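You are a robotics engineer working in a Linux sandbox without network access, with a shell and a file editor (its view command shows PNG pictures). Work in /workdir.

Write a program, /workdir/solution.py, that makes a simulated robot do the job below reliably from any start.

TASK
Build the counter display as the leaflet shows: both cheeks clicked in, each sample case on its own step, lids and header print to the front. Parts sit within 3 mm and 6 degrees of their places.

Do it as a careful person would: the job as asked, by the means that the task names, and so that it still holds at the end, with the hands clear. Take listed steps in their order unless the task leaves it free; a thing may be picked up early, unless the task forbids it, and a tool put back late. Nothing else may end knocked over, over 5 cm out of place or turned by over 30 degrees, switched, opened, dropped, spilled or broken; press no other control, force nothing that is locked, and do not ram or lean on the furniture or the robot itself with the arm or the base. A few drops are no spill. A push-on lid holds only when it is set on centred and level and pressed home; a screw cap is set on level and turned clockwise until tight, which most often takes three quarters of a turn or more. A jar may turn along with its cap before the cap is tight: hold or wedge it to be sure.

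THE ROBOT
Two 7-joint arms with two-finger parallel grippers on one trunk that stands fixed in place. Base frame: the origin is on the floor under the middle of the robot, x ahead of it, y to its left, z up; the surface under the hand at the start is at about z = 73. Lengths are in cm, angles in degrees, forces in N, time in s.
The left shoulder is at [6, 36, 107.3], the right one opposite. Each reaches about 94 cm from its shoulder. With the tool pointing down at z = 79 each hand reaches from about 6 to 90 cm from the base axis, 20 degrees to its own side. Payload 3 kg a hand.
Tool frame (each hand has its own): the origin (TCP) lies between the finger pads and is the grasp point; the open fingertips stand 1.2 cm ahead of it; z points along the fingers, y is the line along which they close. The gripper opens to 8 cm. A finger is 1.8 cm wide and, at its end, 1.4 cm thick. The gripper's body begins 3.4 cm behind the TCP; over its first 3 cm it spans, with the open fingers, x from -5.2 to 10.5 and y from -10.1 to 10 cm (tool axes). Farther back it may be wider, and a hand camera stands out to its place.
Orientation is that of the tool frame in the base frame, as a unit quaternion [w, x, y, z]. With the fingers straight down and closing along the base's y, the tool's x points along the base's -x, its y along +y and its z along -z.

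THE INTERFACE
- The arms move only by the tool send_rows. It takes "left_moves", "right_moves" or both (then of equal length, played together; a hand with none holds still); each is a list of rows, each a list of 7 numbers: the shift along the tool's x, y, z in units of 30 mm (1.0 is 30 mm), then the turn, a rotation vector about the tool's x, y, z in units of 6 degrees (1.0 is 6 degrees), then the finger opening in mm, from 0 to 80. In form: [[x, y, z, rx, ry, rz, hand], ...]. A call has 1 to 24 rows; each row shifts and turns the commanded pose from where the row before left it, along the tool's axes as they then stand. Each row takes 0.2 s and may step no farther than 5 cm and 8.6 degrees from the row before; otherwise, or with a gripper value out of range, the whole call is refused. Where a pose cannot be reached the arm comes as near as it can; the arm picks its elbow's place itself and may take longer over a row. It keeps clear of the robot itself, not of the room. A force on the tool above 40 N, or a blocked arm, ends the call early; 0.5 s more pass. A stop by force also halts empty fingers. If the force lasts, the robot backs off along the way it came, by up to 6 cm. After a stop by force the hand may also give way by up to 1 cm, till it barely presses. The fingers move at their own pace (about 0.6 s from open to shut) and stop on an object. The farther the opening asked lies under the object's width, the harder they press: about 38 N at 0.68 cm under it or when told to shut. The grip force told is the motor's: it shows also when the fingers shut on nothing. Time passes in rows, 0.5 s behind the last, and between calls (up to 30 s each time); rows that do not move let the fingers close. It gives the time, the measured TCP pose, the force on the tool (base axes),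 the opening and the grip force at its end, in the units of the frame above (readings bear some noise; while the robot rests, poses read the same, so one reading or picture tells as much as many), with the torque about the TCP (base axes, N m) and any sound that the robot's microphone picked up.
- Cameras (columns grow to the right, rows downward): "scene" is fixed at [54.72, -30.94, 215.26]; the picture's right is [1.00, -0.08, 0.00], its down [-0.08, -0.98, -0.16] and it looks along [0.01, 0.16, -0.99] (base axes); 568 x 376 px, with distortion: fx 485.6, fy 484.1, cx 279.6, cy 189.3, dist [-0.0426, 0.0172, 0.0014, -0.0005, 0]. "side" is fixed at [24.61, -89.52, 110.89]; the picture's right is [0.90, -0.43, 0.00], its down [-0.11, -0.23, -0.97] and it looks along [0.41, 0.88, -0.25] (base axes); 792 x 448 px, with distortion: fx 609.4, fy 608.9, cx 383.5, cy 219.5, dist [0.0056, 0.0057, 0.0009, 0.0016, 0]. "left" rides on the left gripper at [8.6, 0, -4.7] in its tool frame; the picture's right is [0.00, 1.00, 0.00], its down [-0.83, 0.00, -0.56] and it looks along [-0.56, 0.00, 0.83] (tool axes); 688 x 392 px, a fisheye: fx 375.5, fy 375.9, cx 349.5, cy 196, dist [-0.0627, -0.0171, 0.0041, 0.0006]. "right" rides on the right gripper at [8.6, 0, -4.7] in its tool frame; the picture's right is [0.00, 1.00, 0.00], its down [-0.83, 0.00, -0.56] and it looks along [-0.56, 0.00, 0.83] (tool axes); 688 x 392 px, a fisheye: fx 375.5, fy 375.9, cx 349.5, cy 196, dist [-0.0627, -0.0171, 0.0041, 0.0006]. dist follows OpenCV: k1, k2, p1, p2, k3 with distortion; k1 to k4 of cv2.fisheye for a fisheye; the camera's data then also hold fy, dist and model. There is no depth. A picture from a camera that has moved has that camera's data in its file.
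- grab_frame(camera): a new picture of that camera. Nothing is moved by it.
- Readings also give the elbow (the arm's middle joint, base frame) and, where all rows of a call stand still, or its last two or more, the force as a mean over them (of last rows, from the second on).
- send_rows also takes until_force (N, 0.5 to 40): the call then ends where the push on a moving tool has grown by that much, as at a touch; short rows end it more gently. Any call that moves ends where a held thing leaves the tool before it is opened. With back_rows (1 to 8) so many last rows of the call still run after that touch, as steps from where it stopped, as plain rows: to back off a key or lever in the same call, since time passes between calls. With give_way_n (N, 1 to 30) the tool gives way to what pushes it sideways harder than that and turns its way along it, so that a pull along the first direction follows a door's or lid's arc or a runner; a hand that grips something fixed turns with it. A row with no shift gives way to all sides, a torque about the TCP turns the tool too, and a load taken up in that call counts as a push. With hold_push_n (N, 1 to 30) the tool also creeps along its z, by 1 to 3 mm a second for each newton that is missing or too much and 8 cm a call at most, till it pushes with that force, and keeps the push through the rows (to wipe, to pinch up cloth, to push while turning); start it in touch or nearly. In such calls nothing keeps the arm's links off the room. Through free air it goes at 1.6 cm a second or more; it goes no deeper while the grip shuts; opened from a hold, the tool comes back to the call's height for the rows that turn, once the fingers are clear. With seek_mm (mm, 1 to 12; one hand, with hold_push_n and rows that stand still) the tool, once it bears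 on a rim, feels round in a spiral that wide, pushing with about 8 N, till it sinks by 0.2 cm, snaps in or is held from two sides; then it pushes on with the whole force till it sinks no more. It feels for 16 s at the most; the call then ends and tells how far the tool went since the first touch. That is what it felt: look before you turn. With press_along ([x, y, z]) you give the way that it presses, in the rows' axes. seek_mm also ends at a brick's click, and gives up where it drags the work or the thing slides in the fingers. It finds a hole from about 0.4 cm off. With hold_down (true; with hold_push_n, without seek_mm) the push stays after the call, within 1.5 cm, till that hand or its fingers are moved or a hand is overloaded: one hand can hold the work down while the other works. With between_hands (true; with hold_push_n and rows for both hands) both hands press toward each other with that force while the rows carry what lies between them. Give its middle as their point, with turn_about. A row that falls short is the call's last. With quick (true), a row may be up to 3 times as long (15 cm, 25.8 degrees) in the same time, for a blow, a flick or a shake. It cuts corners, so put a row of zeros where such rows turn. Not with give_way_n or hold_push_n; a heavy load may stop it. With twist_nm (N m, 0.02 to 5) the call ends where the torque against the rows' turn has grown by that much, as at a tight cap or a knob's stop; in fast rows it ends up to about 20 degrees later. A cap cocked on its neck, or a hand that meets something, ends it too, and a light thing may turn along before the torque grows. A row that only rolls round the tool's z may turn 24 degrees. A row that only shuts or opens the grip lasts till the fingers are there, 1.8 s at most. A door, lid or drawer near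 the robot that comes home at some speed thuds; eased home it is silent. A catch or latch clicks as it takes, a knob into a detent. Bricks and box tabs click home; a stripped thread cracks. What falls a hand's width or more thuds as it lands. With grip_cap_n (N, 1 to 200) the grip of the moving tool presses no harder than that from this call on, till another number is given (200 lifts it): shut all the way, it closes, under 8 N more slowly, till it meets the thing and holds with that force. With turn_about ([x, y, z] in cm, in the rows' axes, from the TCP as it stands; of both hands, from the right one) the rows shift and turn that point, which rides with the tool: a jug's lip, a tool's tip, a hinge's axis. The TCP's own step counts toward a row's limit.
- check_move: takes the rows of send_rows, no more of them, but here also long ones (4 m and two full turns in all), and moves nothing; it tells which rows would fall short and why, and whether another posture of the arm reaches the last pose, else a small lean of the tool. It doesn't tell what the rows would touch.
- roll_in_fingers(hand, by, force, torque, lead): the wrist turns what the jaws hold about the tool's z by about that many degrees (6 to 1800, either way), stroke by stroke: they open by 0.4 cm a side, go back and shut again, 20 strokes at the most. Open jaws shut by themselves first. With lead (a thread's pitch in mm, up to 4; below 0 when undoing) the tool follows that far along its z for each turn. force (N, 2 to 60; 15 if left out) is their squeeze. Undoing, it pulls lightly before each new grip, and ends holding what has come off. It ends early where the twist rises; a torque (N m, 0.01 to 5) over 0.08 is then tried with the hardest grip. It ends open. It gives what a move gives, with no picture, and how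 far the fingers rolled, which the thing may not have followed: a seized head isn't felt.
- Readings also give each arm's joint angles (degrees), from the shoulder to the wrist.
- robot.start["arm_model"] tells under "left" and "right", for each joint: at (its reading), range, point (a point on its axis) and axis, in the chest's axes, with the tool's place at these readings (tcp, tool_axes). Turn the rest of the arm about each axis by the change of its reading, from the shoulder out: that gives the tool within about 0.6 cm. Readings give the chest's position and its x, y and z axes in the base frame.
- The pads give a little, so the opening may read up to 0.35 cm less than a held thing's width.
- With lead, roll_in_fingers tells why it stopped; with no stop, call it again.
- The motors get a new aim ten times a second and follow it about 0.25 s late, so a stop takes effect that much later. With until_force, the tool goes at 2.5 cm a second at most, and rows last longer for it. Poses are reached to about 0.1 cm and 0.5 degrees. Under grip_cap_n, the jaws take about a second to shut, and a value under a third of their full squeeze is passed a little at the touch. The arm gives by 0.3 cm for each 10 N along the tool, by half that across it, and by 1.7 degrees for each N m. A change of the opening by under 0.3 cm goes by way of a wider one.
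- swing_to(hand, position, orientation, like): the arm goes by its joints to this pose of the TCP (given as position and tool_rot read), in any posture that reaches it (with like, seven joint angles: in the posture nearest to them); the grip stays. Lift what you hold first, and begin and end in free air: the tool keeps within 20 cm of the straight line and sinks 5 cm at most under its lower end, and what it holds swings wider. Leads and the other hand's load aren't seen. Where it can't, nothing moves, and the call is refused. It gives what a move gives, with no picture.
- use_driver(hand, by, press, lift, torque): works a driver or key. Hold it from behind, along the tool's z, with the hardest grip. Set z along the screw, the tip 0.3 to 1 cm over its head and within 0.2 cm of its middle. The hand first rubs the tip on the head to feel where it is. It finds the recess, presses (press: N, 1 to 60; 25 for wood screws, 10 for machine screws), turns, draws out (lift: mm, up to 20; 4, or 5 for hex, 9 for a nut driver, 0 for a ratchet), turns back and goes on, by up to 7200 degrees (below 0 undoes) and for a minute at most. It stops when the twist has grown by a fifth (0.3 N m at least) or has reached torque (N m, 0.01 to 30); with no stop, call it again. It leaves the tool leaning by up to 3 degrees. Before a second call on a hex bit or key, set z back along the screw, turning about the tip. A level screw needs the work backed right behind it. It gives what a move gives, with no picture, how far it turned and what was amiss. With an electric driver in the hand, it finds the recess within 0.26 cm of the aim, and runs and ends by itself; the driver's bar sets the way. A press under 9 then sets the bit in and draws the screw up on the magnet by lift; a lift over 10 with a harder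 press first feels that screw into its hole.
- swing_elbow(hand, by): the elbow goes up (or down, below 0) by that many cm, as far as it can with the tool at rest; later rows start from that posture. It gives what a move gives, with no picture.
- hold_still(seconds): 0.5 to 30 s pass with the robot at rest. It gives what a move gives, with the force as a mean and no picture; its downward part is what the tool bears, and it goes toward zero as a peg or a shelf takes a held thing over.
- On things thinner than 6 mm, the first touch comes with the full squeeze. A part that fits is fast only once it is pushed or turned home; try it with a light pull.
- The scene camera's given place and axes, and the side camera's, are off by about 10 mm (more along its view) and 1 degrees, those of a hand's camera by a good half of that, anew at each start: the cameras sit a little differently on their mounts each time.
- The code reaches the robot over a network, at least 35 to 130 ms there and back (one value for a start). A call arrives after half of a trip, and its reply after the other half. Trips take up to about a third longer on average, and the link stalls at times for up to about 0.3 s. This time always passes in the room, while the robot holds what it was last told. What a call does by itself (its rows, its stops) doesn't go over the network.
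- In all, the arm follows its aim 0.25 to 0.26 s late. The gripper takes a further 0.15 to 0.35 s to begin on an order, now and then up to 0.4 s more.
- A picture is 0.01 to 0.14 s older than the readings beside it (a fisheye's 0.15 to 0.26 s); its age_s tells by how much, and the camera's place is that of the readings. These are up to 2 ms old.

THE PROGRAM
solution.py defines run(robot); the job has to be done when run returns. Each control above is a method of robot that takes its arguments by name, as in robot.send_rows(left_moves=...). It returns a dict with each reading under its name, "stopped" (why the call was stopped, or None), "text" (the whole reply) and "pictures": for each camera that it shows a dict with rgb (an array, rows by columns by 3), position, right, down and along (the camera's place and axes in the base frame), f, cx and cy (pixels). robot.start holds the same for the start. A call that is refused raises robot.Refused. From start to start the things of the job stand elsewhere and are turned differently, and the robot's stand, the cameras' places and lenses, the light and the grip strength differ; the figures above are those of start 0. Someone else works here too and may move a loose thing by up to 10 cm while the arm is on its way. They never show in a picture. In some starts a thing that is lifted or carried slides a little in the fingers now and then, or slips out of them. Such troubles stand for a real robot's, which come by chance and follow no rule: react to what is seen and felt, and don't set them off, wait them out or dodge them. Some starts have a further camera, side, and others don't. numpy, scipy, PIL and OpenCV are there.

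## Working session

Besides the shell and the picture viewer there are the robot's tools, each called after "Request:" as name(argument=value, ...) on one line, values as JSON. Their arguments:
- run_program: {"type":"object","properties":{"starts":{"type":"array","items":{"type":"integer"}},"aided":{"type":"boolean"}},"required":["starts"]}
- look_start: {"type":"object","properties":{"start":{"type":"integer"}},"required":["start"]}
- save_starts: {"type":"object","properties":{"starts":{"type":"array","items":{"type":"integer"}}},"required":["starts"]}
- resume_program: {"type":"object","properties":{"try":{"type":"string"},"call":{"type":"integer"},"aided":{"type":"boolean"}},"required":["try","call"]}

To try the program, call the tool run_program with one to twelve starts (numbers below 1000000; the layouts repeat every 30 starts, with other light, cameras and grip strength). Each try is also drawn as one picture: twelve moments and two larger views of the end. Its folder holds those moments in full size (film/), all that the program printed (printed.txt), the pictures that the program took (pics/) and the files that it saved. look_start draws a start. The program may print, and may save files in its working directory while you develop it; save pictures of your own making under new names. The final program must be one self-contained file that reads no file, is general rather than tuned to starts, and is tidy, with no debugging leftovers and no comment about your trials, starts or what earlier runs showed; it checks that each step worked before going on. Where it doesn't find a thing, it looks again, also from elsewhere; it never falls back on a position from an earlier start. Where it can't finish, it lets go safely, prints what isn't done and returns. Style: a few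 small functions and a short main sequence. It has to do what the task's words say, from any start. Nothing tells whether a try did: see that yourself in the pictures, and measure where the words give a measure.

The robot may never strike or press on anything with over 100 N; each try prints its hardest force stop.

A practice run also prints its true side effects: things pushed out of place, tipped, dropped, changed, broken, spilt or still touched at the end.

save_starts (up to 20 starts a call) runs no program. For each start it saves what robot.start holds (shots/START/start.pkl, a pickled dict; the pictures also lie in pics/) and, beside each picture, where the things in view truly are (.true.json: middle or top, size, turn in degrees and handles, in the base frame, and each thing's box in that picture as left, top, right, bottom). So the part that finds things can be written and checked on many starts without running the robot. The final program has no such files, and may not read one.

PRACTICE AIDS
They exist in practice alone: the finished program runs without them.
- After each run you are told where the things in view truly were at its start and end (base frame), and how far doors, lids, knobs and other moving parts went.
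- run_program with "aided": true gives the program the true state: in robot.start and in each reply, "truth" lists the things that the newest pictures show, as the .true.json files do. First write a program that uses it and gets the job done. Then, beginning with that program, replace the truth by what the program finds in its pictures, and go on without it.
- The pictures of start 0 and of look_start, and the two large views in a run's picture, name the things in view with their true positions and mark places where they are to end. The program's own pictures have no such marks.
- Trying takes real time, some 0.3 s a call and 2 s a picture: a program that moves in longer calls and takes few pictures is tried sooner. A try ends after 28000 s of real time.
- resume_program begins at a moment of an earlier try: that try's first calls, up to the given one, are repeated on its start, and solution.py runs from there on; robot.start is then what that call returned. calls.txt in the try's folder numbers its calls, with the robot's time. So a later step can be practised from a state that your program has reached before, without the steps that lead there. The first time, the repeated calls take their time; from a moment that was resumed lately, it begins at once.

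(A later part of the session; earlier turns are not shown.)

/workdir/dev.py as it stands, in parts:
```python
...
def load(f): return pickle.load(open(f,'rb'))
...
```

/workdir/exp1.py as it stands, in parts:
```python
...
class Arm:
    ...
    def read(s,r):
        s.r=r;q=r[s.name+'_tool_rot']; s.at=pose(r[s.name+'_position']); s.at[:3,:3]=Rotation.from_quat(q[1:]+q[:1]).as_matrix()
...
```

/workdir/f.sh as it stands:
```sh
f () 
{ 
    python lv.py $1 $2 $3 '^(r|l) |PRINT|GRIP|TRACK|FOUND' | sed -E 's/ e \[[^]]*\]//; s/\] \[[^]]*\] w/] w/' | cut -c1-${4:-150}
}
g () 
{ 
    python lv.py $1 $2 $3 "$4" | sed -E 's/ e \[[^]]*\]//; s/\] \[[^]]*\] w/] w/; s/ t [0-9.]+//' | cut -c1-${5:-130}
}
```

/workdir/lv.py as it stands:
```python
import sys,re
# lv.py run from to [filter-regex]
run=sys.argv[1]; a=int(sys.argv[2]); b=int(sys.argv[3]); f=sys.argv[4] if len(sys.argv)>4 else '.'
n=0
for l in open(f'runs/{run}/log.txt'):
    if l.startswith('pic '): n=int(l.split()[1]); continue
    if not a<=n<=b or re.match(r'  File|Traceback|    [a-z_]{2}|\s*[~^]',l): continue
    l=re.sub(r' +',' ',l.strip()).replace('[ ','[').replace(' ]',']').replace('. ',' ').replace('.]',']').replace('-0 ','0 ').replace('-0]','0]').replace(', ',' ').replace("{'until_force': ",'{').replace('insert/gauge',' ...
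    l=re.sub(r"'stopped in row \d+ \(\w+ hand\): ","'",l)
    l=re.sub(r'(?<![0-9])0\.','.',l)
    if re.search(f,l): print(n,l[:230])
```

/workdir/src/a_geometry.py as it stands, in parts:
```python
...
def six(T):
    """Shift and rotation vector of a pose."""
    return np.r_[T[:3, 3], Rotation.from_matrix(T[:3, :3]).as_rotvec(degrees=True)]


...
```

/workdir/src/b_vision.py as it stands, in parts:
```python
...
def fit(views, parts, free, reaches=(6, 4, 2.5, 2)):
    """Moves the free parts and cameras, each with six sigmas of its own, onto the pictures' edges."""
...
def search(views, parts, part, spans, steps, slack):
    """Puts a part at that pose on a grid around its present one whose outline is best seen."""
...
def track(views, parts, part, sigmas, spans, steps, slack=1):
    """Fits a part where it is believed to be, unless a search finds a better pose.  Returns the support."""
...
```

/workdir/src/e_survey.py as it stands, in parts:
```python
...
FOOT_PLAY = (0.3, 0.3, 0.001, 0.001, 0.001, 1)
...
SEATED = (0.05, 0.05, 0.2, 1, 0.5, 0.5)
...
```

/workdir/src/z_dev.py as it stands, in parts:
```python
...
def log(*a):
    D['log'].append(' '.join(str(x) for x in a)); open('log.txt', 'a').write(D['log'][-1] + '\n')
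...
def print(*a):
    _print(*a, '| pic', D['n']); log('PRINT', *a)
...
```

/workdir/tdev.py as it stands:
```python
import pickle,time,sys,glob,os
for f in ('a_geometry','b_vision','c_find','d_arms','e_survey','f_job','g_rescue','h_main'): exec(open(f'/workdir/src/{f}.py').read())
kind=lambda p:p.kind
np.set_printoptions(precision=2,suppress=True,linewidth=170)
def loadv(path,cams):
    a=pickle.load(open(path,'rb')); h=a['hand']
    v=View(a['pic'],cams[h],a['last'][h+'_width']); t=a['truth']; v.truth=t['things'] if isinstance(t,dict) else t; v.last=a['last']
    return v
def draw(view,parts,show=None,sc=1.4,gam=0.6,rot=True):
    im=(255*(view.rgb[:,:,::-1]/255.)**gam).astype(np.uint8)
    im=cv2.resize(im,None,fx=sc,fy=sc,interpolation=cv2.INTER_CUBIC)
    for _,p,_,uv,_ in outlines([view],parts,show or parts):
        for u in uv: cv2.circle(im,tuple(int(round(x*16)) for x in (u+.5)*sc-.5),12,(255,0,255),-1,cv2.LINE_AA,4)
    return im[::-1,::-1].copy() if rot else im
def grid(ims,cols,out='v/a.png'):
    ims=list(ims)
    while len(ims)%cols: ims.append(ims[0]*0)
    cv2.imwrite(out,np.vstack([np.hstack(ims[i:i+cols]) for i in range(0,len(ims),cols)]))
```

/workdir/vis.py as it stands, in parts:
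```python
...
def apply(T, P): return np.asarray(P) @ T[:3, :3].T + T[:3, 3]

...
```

View /workdir/v/a.png

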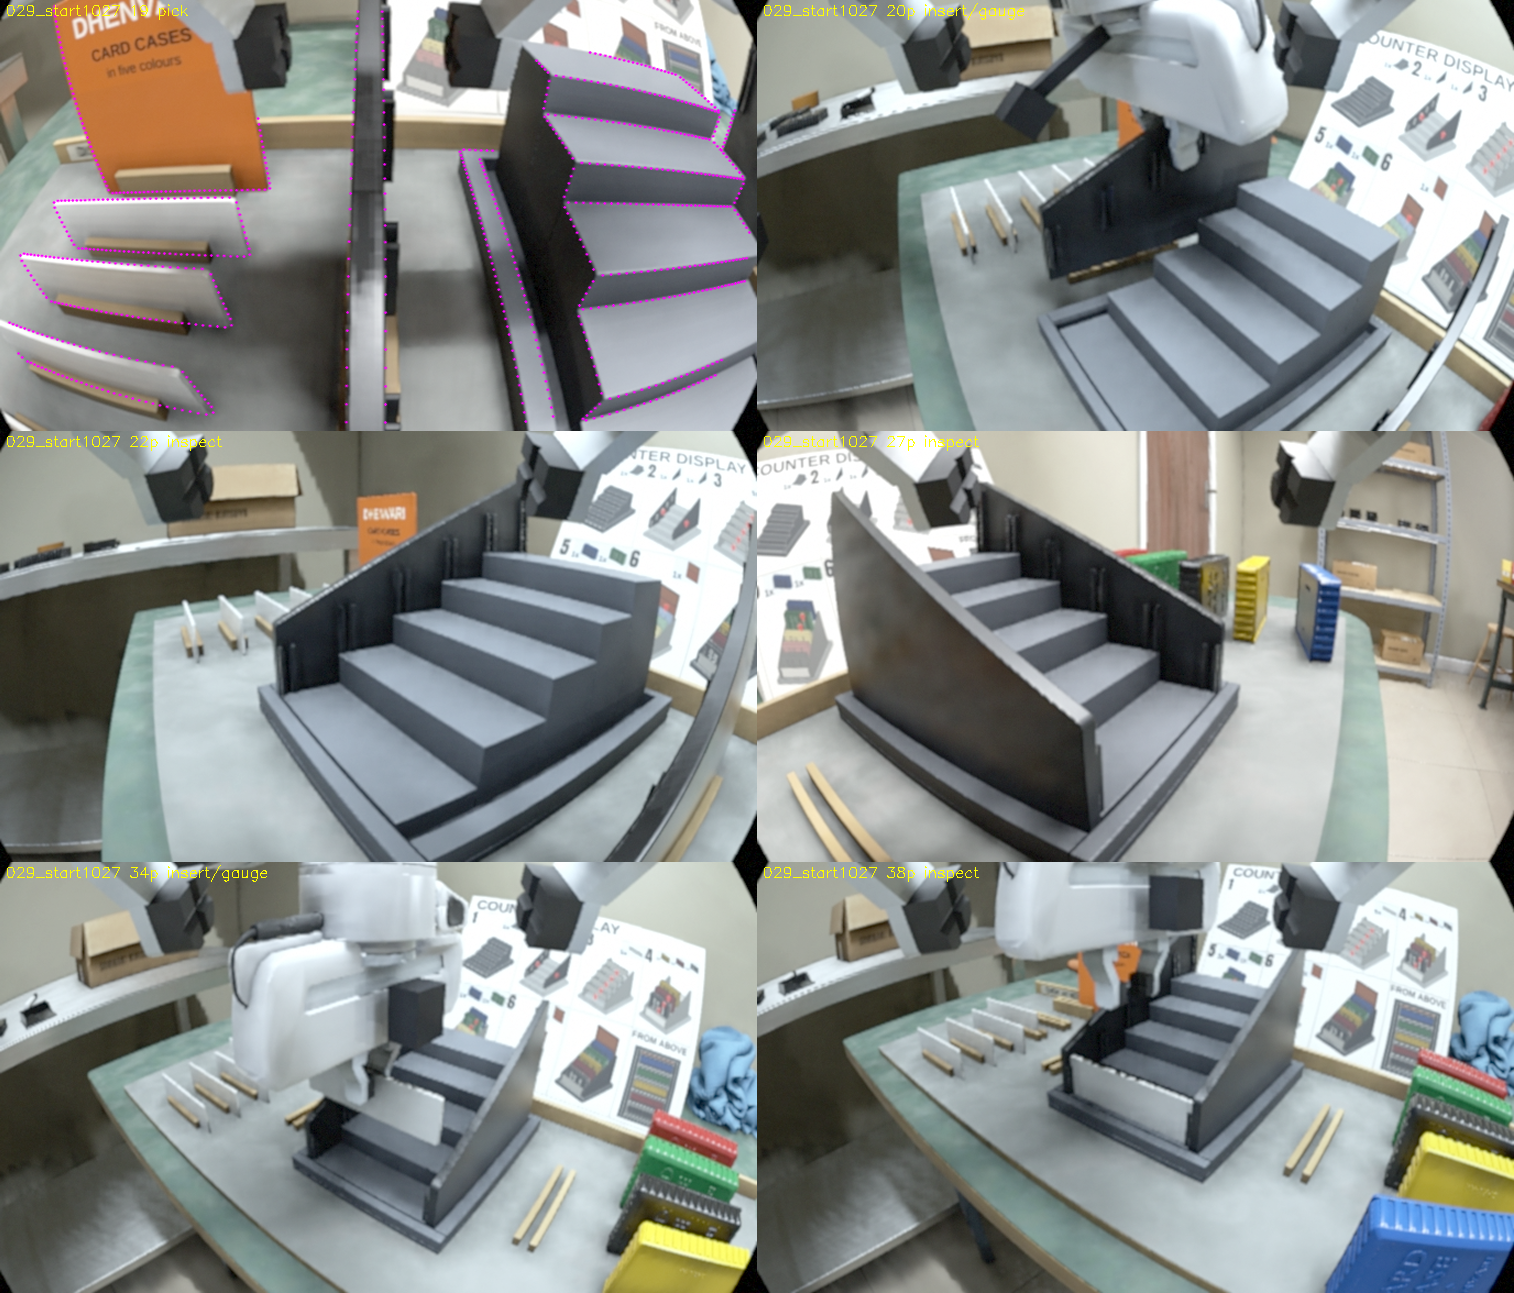

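```bash
cd /workdir && . ./f.sh; g 029_start1027 40 73 '^(r|l) |PRINT|GRIP|TRACK|FOUND' 150 | grep -v "look_again \|relocate\| pick 1 " | head -120
```

```text
40 TRACK pick white lip moved [-.01 0 0 0 -.01 .11] err None sup .84
40 l pick 6 {4} [71.98 20.96 77.05] F [-.5 .4 .1] w 2.24
40 l pick 4 [72.02 20.97 77.08] F [1.1 .5 .6] w .23
40 l insert 3 [71.98 21.08 79.11] F [.3 .3 -.6] w .23
40 l insert 3 [71.89 20.92 91.12] F [.1 -.2 -.8] w .23
40 l insert 8 [66.77 -9.19 91.12] F [1.0 .1 -.7] w .23
40 l insert 1 [66.7 -9.41 89.1] F [-.9 .0 .7] w .23
40 r gauge 3 [53.17 -20.64 103.54] F [1.1 -.2 1.0] w 7.95
42 TRACK gauge foot moved [-.03 -.02 0 0 0 0] err None sup .90
42 TRACK gauge white lip moved [0 .02 .04 -.39 0 0] err None sup .82
42 l insert/enter 1 [66.67 -9.58 87.24] F [.4 -.4 -.5] w .23
42 l insert/enter 1 [66.78 -9.66 86.91] F [-.1 -.1 -.4] w .23
42 l insert/enter 1 [66.76 -9.74 86.6] F [.2 .3 .3] w .23
42 l insert/enter 5 {3} [66.86 -9.82 85.12] F [-.3 -.5 .3] w .23 ['touch']
42 l insert 3 [66.89 -9.81 87] F [.9 -.3 -.4] w .23
42 l insert 2 [66.95 -9.9 91.56] F [-1.2 .2 -.2] w .23
42 l insert 1 [66.76 -9.45 91.57] F [.7 .4 .4] w .23
42 l insert 1 [66.69 -9.43 88.79] F [-.7 .3 .2] w .23
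42 r gauge 1 [53.1 -20.66 103.29] F [-.5 -.4 -.3] w 7.95
44 TRACK gauge foot moved [.01 .01 0 0 0 .05] err None sup .89
44 TRACK gauge white lip moved [0 -.02 .02 -.01 0 0] err None sup .84
44 l insert/enter 1 [66.72 -9.68 87.15] F [1.3 -.2 .4] w .23
44 l insert/enter 1 [66.71 -9.75 87.04] F [-.1 .1 .3] w .23
44 l insert/enter 1 [66.79 -9.66 86.66] F [-1.2 .2 .0] w .23
44 l insert/enter 5 {3} [66.72 -9.61 85.26] F [-.4 -.5 .1] w .23
44 l insert/enter 8 {3} [66.58 -9.17 85.34] F [.7 -.7 -1.2] w .23 ['touch']
44 l insert/enter 6 {5} [66.83 -9.4 84.7] F [-.7 -3.2 .2] w .23
44 l insert 15 {10} [66.81 -9.38 80.87] F [-1.6 1.2 .8] w .23 ['touch']
44 l 4 [66.81 -9.4 80.87] F [-.1 .6 .9] w 2.25
44 l 3 [66.99 -9.51 86.48] F [.7 .8 -.6] w 2.25
44 r inspect 2 [53.15 -20.88 95.49] F [.3 -.8 .7] w 7.95
46 TRACK inspect foot moved [.04 .01 0 0 0 .03] err None sup .91
46 TRACK inspect white lip moved [0 0 .03 -.2 -.01 .06] err None sup .86
46 GRIP white lip left [0 0 2.8] tips 1.60 lean 0 cpu .1
46 l pick 7 [66.97 18 88.18] F [-.4 .1 -.6] w 2.25
46 l pick 2 [67.79 18.08 80.74] F [-.1 .4 .0] w 2.25
47 TRACK pick white lip moved [-.04 0 0 0 0 -.01] err None sup .87
47 l pick 7 {4} [67.43 17.96 76.79] F [.9 -.7 -.1] w 2.25
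47 l pick 4 [67.43 17.96 76.79] F [.1 -.5 1.1] w .26
47 l insert 3 [67.55 18.1 78.72] F [-.1 .6 -.2] w .26
47 l insert 4 [67.38 17.99 92.51] F [-.5 .6 -.7] w .26
47 l insert 7 [70.86 -9.33 92.51] F [.4 -.3 .6] w .26
47 l insert 1 [70.96 -9.49 90.53] F [.3 -1.1 -.4] w .26
47 r gauge 3 [57.64 -20.75 105.06] F [-.2 -.2 .4] w 7.95
49 TRACK gauge foot moved [0 -.03 0 0 0 -.03] err None sup .92
49 TRACK gauge white lip moved [0 .06 -.01 -.36 0 0] err None sup .77
49 l insert/enter 1 [70.72 -9.72 88.9] F [-.2 .1 .4] w .26
49 l insert/enter 1 [70.7 -9.71 88.54] F [-.1 -.3 1.0] w .26
49 l insert/enter 1 [70.71 -9.71 88.33] F [-.7 .6 -.5] w .26
49 l insert/enter 5 {3} [70.82 -9.77 87.18] F [-.1 .4 .9] w .26
49 l insert/enter 8 {3} [70.68 -9.16 87.11] F [-1.0 -.3 .6] w .26 ['touch']
49 l insert/enter 6 {5} [70.94 -9.47 86.44] F [-.4 .5 -.4] w .26
49 l insert 15 {10} [71 -9.54 85.67] F [-.7 .7 -.2] w .26 ['touch']
49 r gauge 2 [57.51 -20.5 100.4] F [-.2 -1.0 .2] w 7.95
51 TRACK gauge foot moved [.01 -.03 0 0 0 .01] err None sup .88
51 TRACK gauge white lip moved [0 -.03 -.01 -.22 .01 0] err None sup .81
51 l 4 [70.92 -9.64 85.7] F [-.1 -.4 .3] w 2.25
51 l 3 [70.84 -9.65 91.02] F [.5 .3 .0] w 2.25
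51 r inspect 1 [55.33 -22.58 98.9] F [.0 -.9 .0] w 7.95
53 TRACK inspect foot moved [0 -.01 0 0 0 0] err None sup .81
53 TRACK inspect white lip moved [0 -.14 -1.34 -4.48 -.01 .08] err None sup .76
53 GRIP white lip right [0 0 2.8] tips 1.60 lean 0 cpu .1
53 l pick 16 [44.91 42.22 109.92] F [.3 -.1 -.1] w 2.25
53 r pick 11 [70.9 -9.4 84.91] F [-3.3 .3 3.2] w 2.2
53 r pick 7 {4} [70.74 -9.54 84.45] F [-2.1 1.3 .8] w 2.21 ['touch']
53 PRINT the fingers met something at the white lip
55 r look_again/inspect 13 [61.89 -17.88 95.81] F [-.2 -.3 -.2] w 7.98
57 TRACK look_again/inspect foot moved [.06 .05 0 0 0 -.05] err None sup .86
57 TRACK look_again/inspect white lip moved [0 -.14 .76 -4.47 -.01 .05] err None sup .59
62 FOUND [('white lip' .75)]
62 GRIP white lip left [0 0 2.87] tips 1.60 lean 5 cpu .0
62 l pick 16 [68.91 -8.46 85.12] F [.3 .1 .9] w 2.76
63 TRACK pick white lip moved [.24 0 0 0 -.07 .55] err None sup .78
63 l pick 7 {4} [69.26 -8.73 81.68] F [-.6 .2 .6] w 2.76
63 l pick 4 [69.24 -8.74 81.69] F [-1.5 -.2 -.9] w .19
63 l insert 3 [69.26 -8.78 83.56] F [-2.5 .1 -1.1] w .19
63 l insert 3 [69.33 -8.74 92.3] F [.6 -.3 .2] w .19
63 l insert 1 [73.13 -8.25 92.72] F [.1 -.6 -.2] w .19
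63 l insert 1 [73.25 -8.12 91.14] F [-.1 -.1 .0] w .19
63 r gauge 10 [59.77 -19.31 105.46] F [-.4 -.2 .1] w 7.98
65 TRACK gauge foot moved [-.04 -.02 0 0 0 .18] err None sup .77
65 TRACK gauge white lip moved [0 .59 -.73 -.6 .01 .02] err None sup .85
65 l insert/enter 1 [73.18 -9.07 90.24] F [.3 -.5 -.4] w .19
65 l insert/enter 1 [73.19 -9.05 89.88] F [-.9 -.6 .3] w .19
65 l insert/enter 1 [73.21 -9.04 89.58] F [-.6 -.7 -.4] w .19
65 l insert/enter 5 {3} [73.27 -8.99 88.37] F [-.3 -.4 -.1] w .19
65 l insert/enter 8 {3} [73.23 -8.47 88.4] F [-.3 -.9 -1.6] w .19
65 l insert/enter 6 {5} [73.28 -8.76 87.65] F [-1.2 .4 -.3] w .19
65 l insert 15 {10} [73.19 -8.87 87.28] F [.5 -2.5 .2] w .19 ['touch']
65 r gauge 2 [59.63 -19.49 101.16] F [.0 -.4 -.6] w 7.98
67 TRACK gauge foot moved [-.03 .01 0 0 0 -.07] err None sup .75
67 TRACK gauge white lip moved [0 .09 .09 2.09 0 -.02] err None sup .80
67 l insert 3 [73.25 -8.79 89.27] F [.2 -.5 -.2] w .19
67 l insert 2 [73.23 -8.88 93.88] F [-.6 -.6 -.6] w .19
67 l insert 1 [73.23 -8.85 93.77] F [-.7 .0 -.1] w .19
67 l insert 1 [73.27 -8.84 91.71] F [.1 -1.2 .5] w .19
67 r gauge 2 [59.4 -19.47 105.39] F [-.1 -.1 .8] w 7.98
69 TRACK gauge foot moved [.01 .05 0 0 0 -.06] err None sup .78
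69 TRACK gauge white lip moved [0 -.02 .04 .17 0 -.01] err None sup .77
69 l insert/enter 1 [73.31 -8.93 90.09] F [-.6 .0 .4] w .19
69 l insert/enter 1 [73.31 -8.76 89.75] F [.4 .3 -.7] w .19
69 l insert/enter 1 [73.13 -8.85 89.43] F [-.7 -.8 -1.1] w .19
69 l insert/enter 5 {3} [73.05 -8.81 88.09] F [-.3 .2 -.4] w .19
69 l insert/enter 8 {3} [73.12 -8.36 88.23] F [.7 -.7 .1] w .19 ['touch']
69 l insert/enter 6 {5} [73.23 -8.7 87.51] F [-.1 -1.6 -.7] w .19
69 l insert 15 {10} [73.23 -8.85 87.03] F [-.2 -2.3 -.3] w .19 ['touch']
69 r gauge 2 [59.29 -19.35 100.55] F [-.6 .7 -.6] w 7.98
71 TRACK gauge foot moved [0 .02 0 0 0 -.08] err None sup .76
71 TRACK gauge white lip moved [0 .08 .01 2.14 0 -.01] err None sup .62
71 l 4 [73.23 -8.81 87.05] F [.3 .2 .8] w 2.23
71 l 3 [73.35 -8.72 92.64] F [-.1 .4 .0] w 2.23
71 r inspect 2 [64.48 -20.33 95.8] F [-1.2 -.9 -.4] w 7.98
73 TRACK inspect foot moved [-.02 .01 0 0 0 -.04] err None sup .74
73 TRACK inspect white lip moved [0 .14 -.93 4.71 -.02 -.18] err None sup .73
73 GRIP white lip left [0 0 2.87] tips 1.60 lean 5 cpu .0
73 l pick 2 [73.45 -7.86 87.16] F [-.1 -.5 .7] w 2.23
73 l pick 7 {4} [73.19 -8.1 85.09] F [.8 .1 1.4] w 2.23 ['touch']
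73 PRINT the fingers met something at the white lip
```

```bash
cd /workdir && python show.py 029_start1027 2 1.1 50p 52p 56p 63p 70p 72p; . ./f.sh; g 029_start1005 40 70 '^(r|l) |PRINT|GRIP|TRACK|FOUND' 150 | grep -v "look_again \|relocate\| pick 1 \|enter 1 " | head -90
```

```text
40 TRACK pick white lip moved [-.03 0 0 0 -.01 .06] err None sup .79
40 l pick 7 {4} [52.02 26.15 76.83] F [-.3 -.6 .3] w 2.16
40 l pick 4 [52.03 26.15 76.84] F [-.2 -.1 .3] w .26
40 l insert 3 [52.03 26.17 78.96] F [.3 -.1 -.1] w .26
40 l insert 3 [51.99 26.18 90.83] F [.8 -.4 -1.3] w .26
40 l insert 8 [46.37 -4.68 91.02] F [-.3 .3 -.8] w .26
40 l insert 1 [46.46 -4.4 88.75] F [-.5 .3 .2] w .26
40 r gauge 5 [33.06 -15.8 103.52] F [.4 -.3 .3] w 7.98
42 TRACK gauge foot moved [.02 -.01 0 0 0 -.06] err None sup .82
42 TRACK gauge white lip moved [0 .02 .01 .11 0 0] err None sup .76
42 l insert/enter 5 {3} [46.32 -4.62 85.13] F [.2 .8 -.2] w .26
42 l insert/enter 8 {3} [46.36 -4.08 85.08] F [-.5 1.0 .8] w .26 ['touch']
42 l insert/enter 6 {5} [46.54 -4.3 84.49] F [.6 .0 -.2] w .26
42 l insert 15 {10} [46.59 -4.35 83.67] F [.7 .9 .9] w .26 ['touch']
42 r gauge 3 [36.47 -18.9 98.45] F [-.7 -.3 -.8] w 7.98
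44 TRACK gauge foot moved [-.01 .05 0 0 0 -.04] err None sup .81
44 TRACK gauge white lip moved [0 -.02 -.01 -.43 0 .02] err None sup .72
44 l 4 [46.52 -4.32 83.67] F [.2 -.1 .3] w 2.16
44 l 3 [46.43 -4.29 89.11] F [.4 .0 -.3] w 2.16
44 r inspect 2 [41.44 -18.43 94.02] F [-.5 -.2 .1] w 7.98
46 TRACK inspect foot moved [.01 0 0 0 0 -.15] err None sup .77
46 TRACK inspect white lip moved [0 -.07 -1.55 -2.29 -.03 .12] err None sup .42
46 PRINT the white lip is not to be seen in its place
48 r look_again/inspect 12 [36.76 -12.35 96.28] F [-.7 1.4 -.1] w 7.98
50 TRACK look_again/inspect foot moved [-.02 .01 0 0 0 -.07] err None sup .89
50 TRACK look_again/inspect white lip moved [0 .03 -.81 1.07 -.01 -.01] err None sup .17
55 FOUND [('white lip' .71)]
55 GRIP white lip left [0 0 2.8] tips 1.60 lean 0 cpu .1
55 l pick 5 [47.56 23.07 80.42] F [.9 .2 -.1] w 2.19
56 TRACK pick white lip moved [.03 0 0 0 -.04 -.18] err None sup .85
56 l pick 6 {4} [47.32 22.91 77.13] F [-.5 .2 .5] w 2.19
56 l pick 4 [47.39 22.93 77.16] F [3.4 -.3 -.3] w .26
56 l insert 3 [47.31 22.8 79.17] F [-.3 -.3 1.1] w .26
56 r insert 9 [44.86 -42.22 109.74] F [.4 -.5 -.5] w 7.98
56 l insert 3 [47.35 22.74 91.03] F [.5 .4 .6] w .26
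56 l insert 7 [46.55 -4.35 90.84] F [-.7 .9 -.2] w .26
56 l insert 1 [46.45 -4.37 88.91] F [-.4 .0 .3] w .26
56 r gauge 12 [36.43 -18.71 103.44] F [.6 .4 -.6] w 7.98
58 TRACK gauge foot moved [.02 .01 0 0 0 .07] err None sup .84
58 TRACK gauge white lip moved [0 .04 .04 -.26 0 -.01] err None sup .83
58 l insert/enter 5 {3} [46.39 -4.5 85.31] F [.2 .6 .0] w .26
58 l insert/enter 8 {3} [46.41 -4.08 85.36] F [-.4 -1.9 -.2] w .26
58 l insert/enter 6 {5} [46.49 -4.25 84.74] F [.6 -.7 1.6] w .26
58 l insert 15 {10} [46.55 -4.26 84.72] F [.1 -.5 1.9] w .26 ['touch']
58 r gauge 2 [36.51 -18.76 99.14] F [.5 .3 -1.1] w 7.98
60 TRACK gauge foot moved [0 .05 0 0 0 -.02] err None sup .83
60 TRACK gauge white lip moved [0 .16 -.08 -1.18 0 0] err None sup .65
60 l insert 3 [46.47 -4.2 86.68] F [-.2 -.2 -.9] w .26
60 l insert 2 [46.44 -4.18 91.31] F [-.1 -.7 -.6] w .26
60 l insert 1 [46.36 -4.55 91.21] F [.8 .4 .0] w .26
60 l insert 1 [46.45 -4.65 88.95] F [.0 .1 -.7] w .26
60 r gauge 2 [36.3 -18.9 103.41] F [.2 .1 -.1] w 7.98
62 TRACK gauge foot moved [-.02 -.01 0 0 0 0] err None sup .86
62 TRACK gauge white lip moved [0 -.03 .03 .91 0 -.01] err None sup .74
62 l insert/enter 5 {3} [46.42 -4.58 85.46] F [-.4 -.1 -.2] w .26
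62 l insert/enter 8 {3} [46.41 -4.04 85.48] F [-.6 -1.1 .3] w .26
62 l insert/enter 6 {5} [46.39 -4.3 84.89] F [.1 -.6 -.7] w .26
62 l insert 16 {10} [46.42 -4.26 84.73] F [.2 .1 1.3] w .26 ['touch']
62 r gauge 2 [36.27 -18.55 99.21] F [-.2 .6 .6] w 7.98
64 TRACK gauge foot moved [.06 .01 0 0 0 -.06] err None sup .80
64 TRACK gauge white lip moved [0 .05 -.1 -.44 .01 0] err None sup .70
64 l insert 3 [46.37 -4.28 86.76] F [.0 .7 -.7] w .26
64 l insert 1 [46.46 -4.23 89.71] F [.1 -1.1 -.8] w .26
64 l insert 1 [46.49 -4.5 89.72] F [.1 .0 -.6] w .26
64 l insert 1 [46.45 -4.56 89.08] F [.0 .4 -.7] w .26
64 r gauge 3 [33.04 -15.67 103.45] F [.4 -.1 .0] w 7.98
66 TRACK gauge foot moved [-.06 -.01 0 0 0 -.03] err None sup .83
66 TRACK gauge white lip moved [0 -.11 .13 .55 0 0] err None sup .79
66 l insert/enter 5 {3} [46.37 -4.63 85.41] F [.3 -.3 .1] w .26
66 l insert/enter 9 {3} [46.48 -4.05 85.41] F [1.1 -1.3 -.8] w .26
66 l insert/enter 6 {5} [46.39 -4.19 84.82] F [-.2 -1.5 .4] w .26
66 l insert 15 {10} [46.45 -4.17 84.72] F [.0 -.8 .8] w .26 ['touch']
66 r gauge 3 [36.32 -18.47 99.11] F [-.1 .5 -.2] w 7.98
68 TRACK gauge foot moved [.01 .07 0 0 0 -.16] err None sup .76
68 TRACK gauge white lip moved [0 -.03 -.07 -.7 0 .01] err None sup .61
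68 PRINT the white lip does not go in
69 l insert 3 [45.07 42.01 112.09] F [-.1 -.2 -.1] w .26
69 r insert 14 [45.43 -42.05 109.86] F [.3 .6 -.4] w 7.98
69 l insert 13 [46.33 -4.25 90.66] F [.5 .8 .9] w .26
69 l insert 1 [46.43 -4.39 89.1] F [.3 .1 .5] w .26
69 r gauge 10 [32.94 -15.41 103.76] F [-.1 -.6 .1] w 7.98
```

View /workdir/v/a.png

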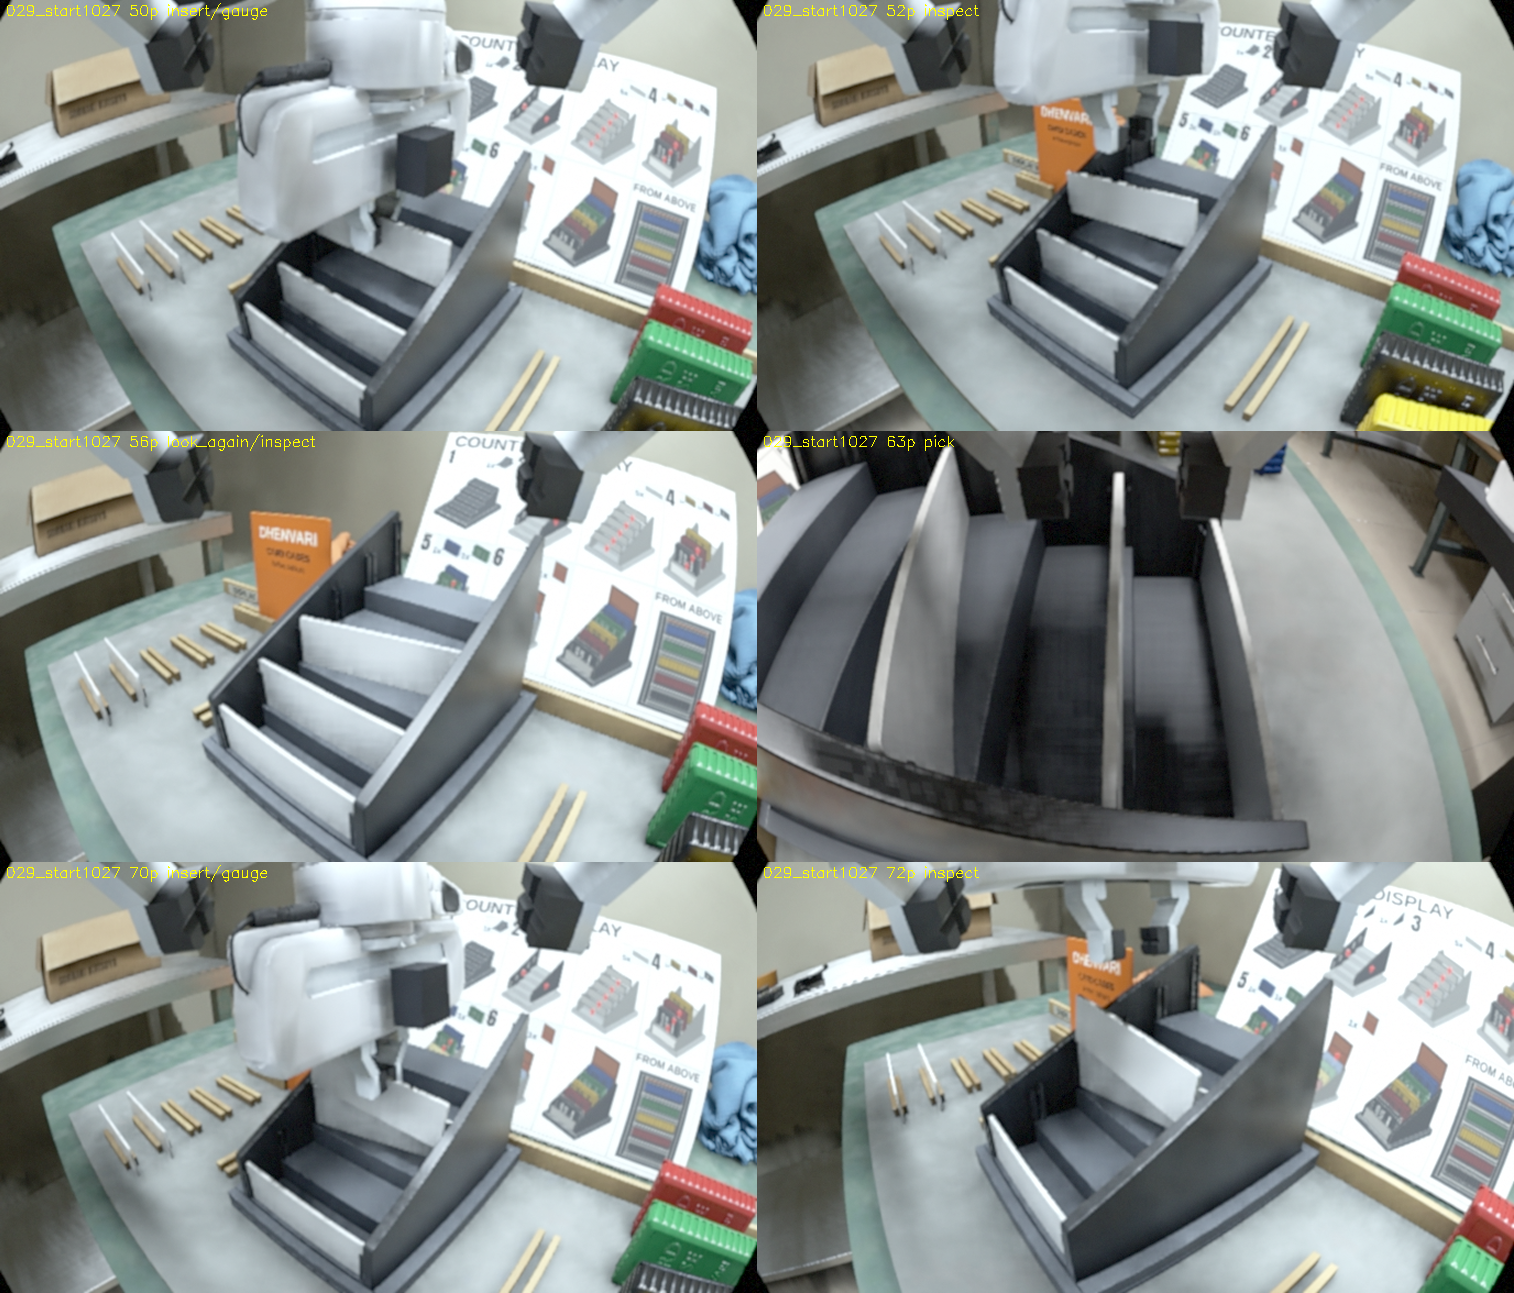

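```bash
cd /workdir && cat > t68.py <<'EOF'
# lip and header lowering: x error against outcome
from tdev import *
import re
rows=[]
for run in sorted(glob.glob('runs/02[2-59]_*')+glob.glob('runs/03*')):
    if not os.path.exists(run+'/log.txt'): continue
    L=open(run+'/log.txt').read().split('\n'); n=0
    for i,l in enumerate(L):
        if l.startswith('pic '): n=int(l.split()[1])
        if re.search(r"insert \d+ \{'until_force': 10\}",l) and 'enter' in L[i-1]:
            f=f'{run}/p{n+1:03d}.pkl'
            if not os.path.exists(f): continue
            F=pickle.load(open(f,'rb'))['state'][0]; F=[T for nm,T,b in F if nm=='foot'][0]
            P=[apply(inv(F),np.array(re.search(r'\[([^\]]*)\] e',k).group(1).split(),float)) for k in L[i-3:i+1]]
            step=int(round((P[-2][0]+10)/4)); x0=min(4*step-10,10)
            rows.append((run[5:],n,step,[round(p[0]-x0,2) for p in P],round(P[-2][2]-P[-1][2],2)))
pickle.dump(rows,open('/tmp/rows.pkl','wb'))
R=[r for r in rows if r[2]<5]
ok=np.array([r[3] for r in R if r[4]>3]); print(len(R),'ok',len(ok),ok.mean(0),ok.std(0),np.percentile(ok[:,2],[1,5,95,99]))
for r in rows:
    if r[4]<3: print(r[0],r[1],r[2],np.array(r[3]),r[4])
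print('header',len(rows)-len(R))
EOF
OMP_NUM_THREADS=1 python t68.py
```

```text
273 ok 245 [ 0.   -0.01  0.01  0.02] [0.07 0.06 0.05 0.04] [-0.1  -0.07  0.09  0.13]
022_start45 41 1 [-0.04 -0.07 -0.03  0.13] 0.77
022_start49 38 0 [-0.05  0.04  0.03  0.13] 0.82
022_start49 40 0 [ 0.13 -0.01  0.06  0.09] 0.63
022_start53 44 2 [-0.05 -0.15  0.11  0.16] 0.81
023_start67 37 1 [-0.03  0.03  0.12  0.17] 0.87
023_start67 39 1 [ 0.04 -0.02 -0.05  0.1 ] 0.95
023_start69 32 0 [ 0.   -0.07  0.08  0.11] 0.91
025_start103 36 0 [-0.03 -0.02 -0.02  0.05] 1.01
029_start1005 42 1 [-0.1  -0.05  0.13  0.18] 0.82
029_start1005 58 1 [-0.03 -0.01  0.07  0.13] 0.02
029_start1005 62 1 [ 0.02  0.01 -0.01  0.02] 0.16
029_start1005 66 1 [-0.02  0.08 -0.01  0.05] 0.1
029_start1005 71 1 [-0.   -0.   -0.01  0.09] 0.07
029_start1005 75 1 [-0.03  0.01 -0.01  0.09] 0.15
029_start1005 79 1 [-0.02 -0.11  0.08  0.08] 0.08
029_start1005 91 1 [0.08 0.05 0.04 0.12] 0.05
029_start1005 95 1 [ 0.03 -0.01  0.07  0.18] 0.04
029_start1005 99 1 [ 0.05  0.05 -0.06  0.03] 0.13
029_start1005 104 1 [ 0.07  0.06 -0.05  0.02] 0.16
029_start1005 108 1 [-0.03 -0.05  0.    0.12] 0.01
029_start1005 112 1 [ 0.05 -0.    0.    0.07] 0.03
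029_start1005 133 2 [-0.13 -0.12 -0.08  0.08] 0.13
029_start1005 137 2 [ 0.04  0.01 -0.01  0.04] 0.13
029_start1005 142 2 [-0.03 -0.02  0.01  0.01] 0.15
029_start1027 35 0 [0.02 0.12 0.03 0.13] 0.77
029_start1027 49 2 [ 0.04 -0.1   0.16  0.22] 0.77
029_start1027 65 2 [ 0.06  0.01  0.07 -0.02] 0.37
029_start1027 69 2 [-0.15 -0.08  0.03  0.03] 0.48
header 41
```

```bash
cd /workdir && cat > t69.py <<'EOF'
# inspect of plates with a wider search
from show import *
import re
out=[]
runs=sorted(glob.glob('runs/025_*')+glob.glob('runs/029*'))[int(sys.argv[1])::2]
for run in runs:
    if not os.path.exists(run+'/log.txt'): continue
    n=0
    for l in open(run+'/log.txt'):
        if l.startswith('pic '): n=int(l.split()[1])
        m=re.match(r'TRACK \S*inspect (white lip|header) moved \[([^\]]*)\].* sup (\S+)',l)
        if m:
            v,P,A=load(run[5:],n-1); foot=P[0]
            on=[p for p in P if p.base is foot and p.name==m.group(1)]; part=max(on,key=lambda p:p.local[0,3])
            things=P+list(A.values())
            fit([v],things,{foot:FOOT_PLAY},(3,2))
            place=part.local
            s=track([v],things,part,SEATED,(0,0,4.5,4,0,0),(1,1,0.1,1,1,1))
            d=six(inv(place)@part.local); old=np.array(m.group(2).split(),float)
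            out.append(s)
            if abs(d[2])>.2 or s<.65 or abs(old[2])>.2: print(run[5:],n-1,part.name,'new',d[2:4],round(s,2),'old',old[2:4],m.group(3),flush=True)
print(len(out),np.percentile(out,[5,25,50]))
EOF
export OMP_NUM_THREADS=1; (python t69.py 0 > /tmp/o1 2>&1 &) ; python t69.py 1 > /tmp/o2 2>&1; sleep 8; cat /tmp/o1 /tmp/o2; . ./f.sh;  g 029_start1013 82 92 '^(r|l) |PRINT|GRIP|TRACK|FOUND' 150 | head -60
```

```text
029_start1027 52 white lip new [ 2.7  -4.46] 0.89 old [-1.34 -4.48] 0.76
029_start1027 56 white lip new [ 0.76 -4.47] 0.58 old [ 0.76 -4.47] 0.59
029_start1027 72 white lip new [3.3  5.04] 0.84 old [-0.93  4.71] 0.73
029_start1027 76 white lip new [3.29 5.04] 0.87 old [-0.8   4.82] 0.74
029_start1027 80 white lip new [-0.4  -3.65] 0.76 old [-0.41 -3.67] 0.76
029_start1027 84 white lip new [-0.4  -3.53] 0.76 old [-0.76 -3.66] 0.76
72 [0.73 0.8  0.84]
025_start101 54 white lip new [-0.3  -0.17] 0.77 old [-0.31 -0.14] 0.77
025_start97 55 white lip new [-0.31  0.68] 0.76 old [-0.31  0.63] 0.76
025_start97 59 white lip new [-0.3  0.7] 0.77 old [-0.28  0.71] 0.77
029_start1005 45 white lip new [ 2.75 -4.57] 0.77 old [-1.55 -2.29] 0.42
029_start1005 49 white lip new [ 2.75 -4.64] 0.87 old [-0.81  1.07] 0.17
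029_start1005 120 white lip new [ 3.43 -3.96] 0.42 old [0.07 0.02] 0.53
029_start1005 124 white lip new [3.86 3.84] 0.42 old [0.04 0.11] 0.49
029_start1005 145 white lip new [3.85 0.22] 0.63 old [1.86 1.62] 0.39
029_start1005 149 white lip new [ 3.85 -0.08] 0.58 old [-0.98 -0.06] 0.65
029_start1005 153 white lip new [ 3.85 -0.11] 0.68 old [-1.3 -0.6] 0.65
029_start1005 157 white lip new [3.86 0.18] 0.69 old [-0.87  0.01] 0.67
029_start1005 161 white lip new [ 3.86 -0.08] 0.65 old [-1.03 -0.52] 0.65
029_start1005 165 white lip new [3.86 0.17] 0.72 old [-0.94  0.07] 0.65
77 [0.64 0.77 0.81]
82 l inspect 14 [62.69 -9.18 94.31] F [-.7 -.4 .4] w 7.99
83 TRACK inspect foot moved [-.02 0 0 0 0 -.08] err None sup .76
83 TRACK inspect red case moved [-.03 -.08 0 0 0 .13] err None sup .74
83 r read_face 8 [63.39 -35.5 87.27] F [-.5 .4 .5] w 7.97
84 TRACK read_face yellow case moved [-.13 -.04 0 0 -.12 -.62] err None sup .71
84 GRIP yellow case right [0 0 5.7] tips 4.50 lean 0 cpu .2
84 l pick 15 [45.01 42.03 109.96] F [.5 -.8 -.3] w 7.99
84 r pick 12 [63.96 -35.43 93.39] F [.4 -.9 1.1] w 4.25
85 TRACK pick yellow case moved [-.46 0 0 0 0 1.1] err None sup .53
85 r pick 1 [63.54 -35.47 92.89] F [-.6 -.3 -.8] w 4.25
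85 r pick 10 {4} [63.53 -35.41 87.98] F [.6 -.5 -1.3] w 4.25
85 r pick 4 [63.53 -35.45 87.99] F [.3 .8 1.6] w .0
85 PRINT the fingers missed the yellow case
85 r look_again 4 [63.53 -35.45 87.99] F [.6 .2 -.1] w 3.34
85 r look_again 3 [63.5 -35.46 92.93] F [-.9 1.1 -.7] w 3.34
85 r look_again 13 [45 -42.07 109.99] F [1.0 -.1 .3] w 3.34
85 l look_again 16 [60.84 -17.43 99.44] F [-.1 -.3 .2] w 7.99
86 l look_again 16 [44.92 41.92 109.94] F [.7 .7 -.1] w 7.99
86 r look_again 12 [61.05 -1.1 99.25] F [.5 -1.7 -1.0] w 8.02
87 TRACK look_again foot moved [.01 -.02 0 0 0 -.02] err None sup .92
87 r look_again/relocate 10 [64.18 -38.43 99.22] F [.8 .6 .4] w 8.02
88 r look_again/relocate 12 [60.84 -37.53 97.04] F [-.9 -.1 .4] w 8.02
89 r look_again/relocate 4 [76.71 -37.73 97] F [.6 -.2 .2] w 8.02
90 r look_again/relocate 14 [64.24 -25.36 99.42] F [1.0 .6 .2] w 8.02
91 r look_again/relocate 15 [70.8 -35.09 96.62] F [-.2 .3 1.1] w 8.02
92 FOUND [('yellow case' .93)]
92 r read_face 14 [61.09 -35.25 89.53] F [.4 .3 .3] w 8.02
```

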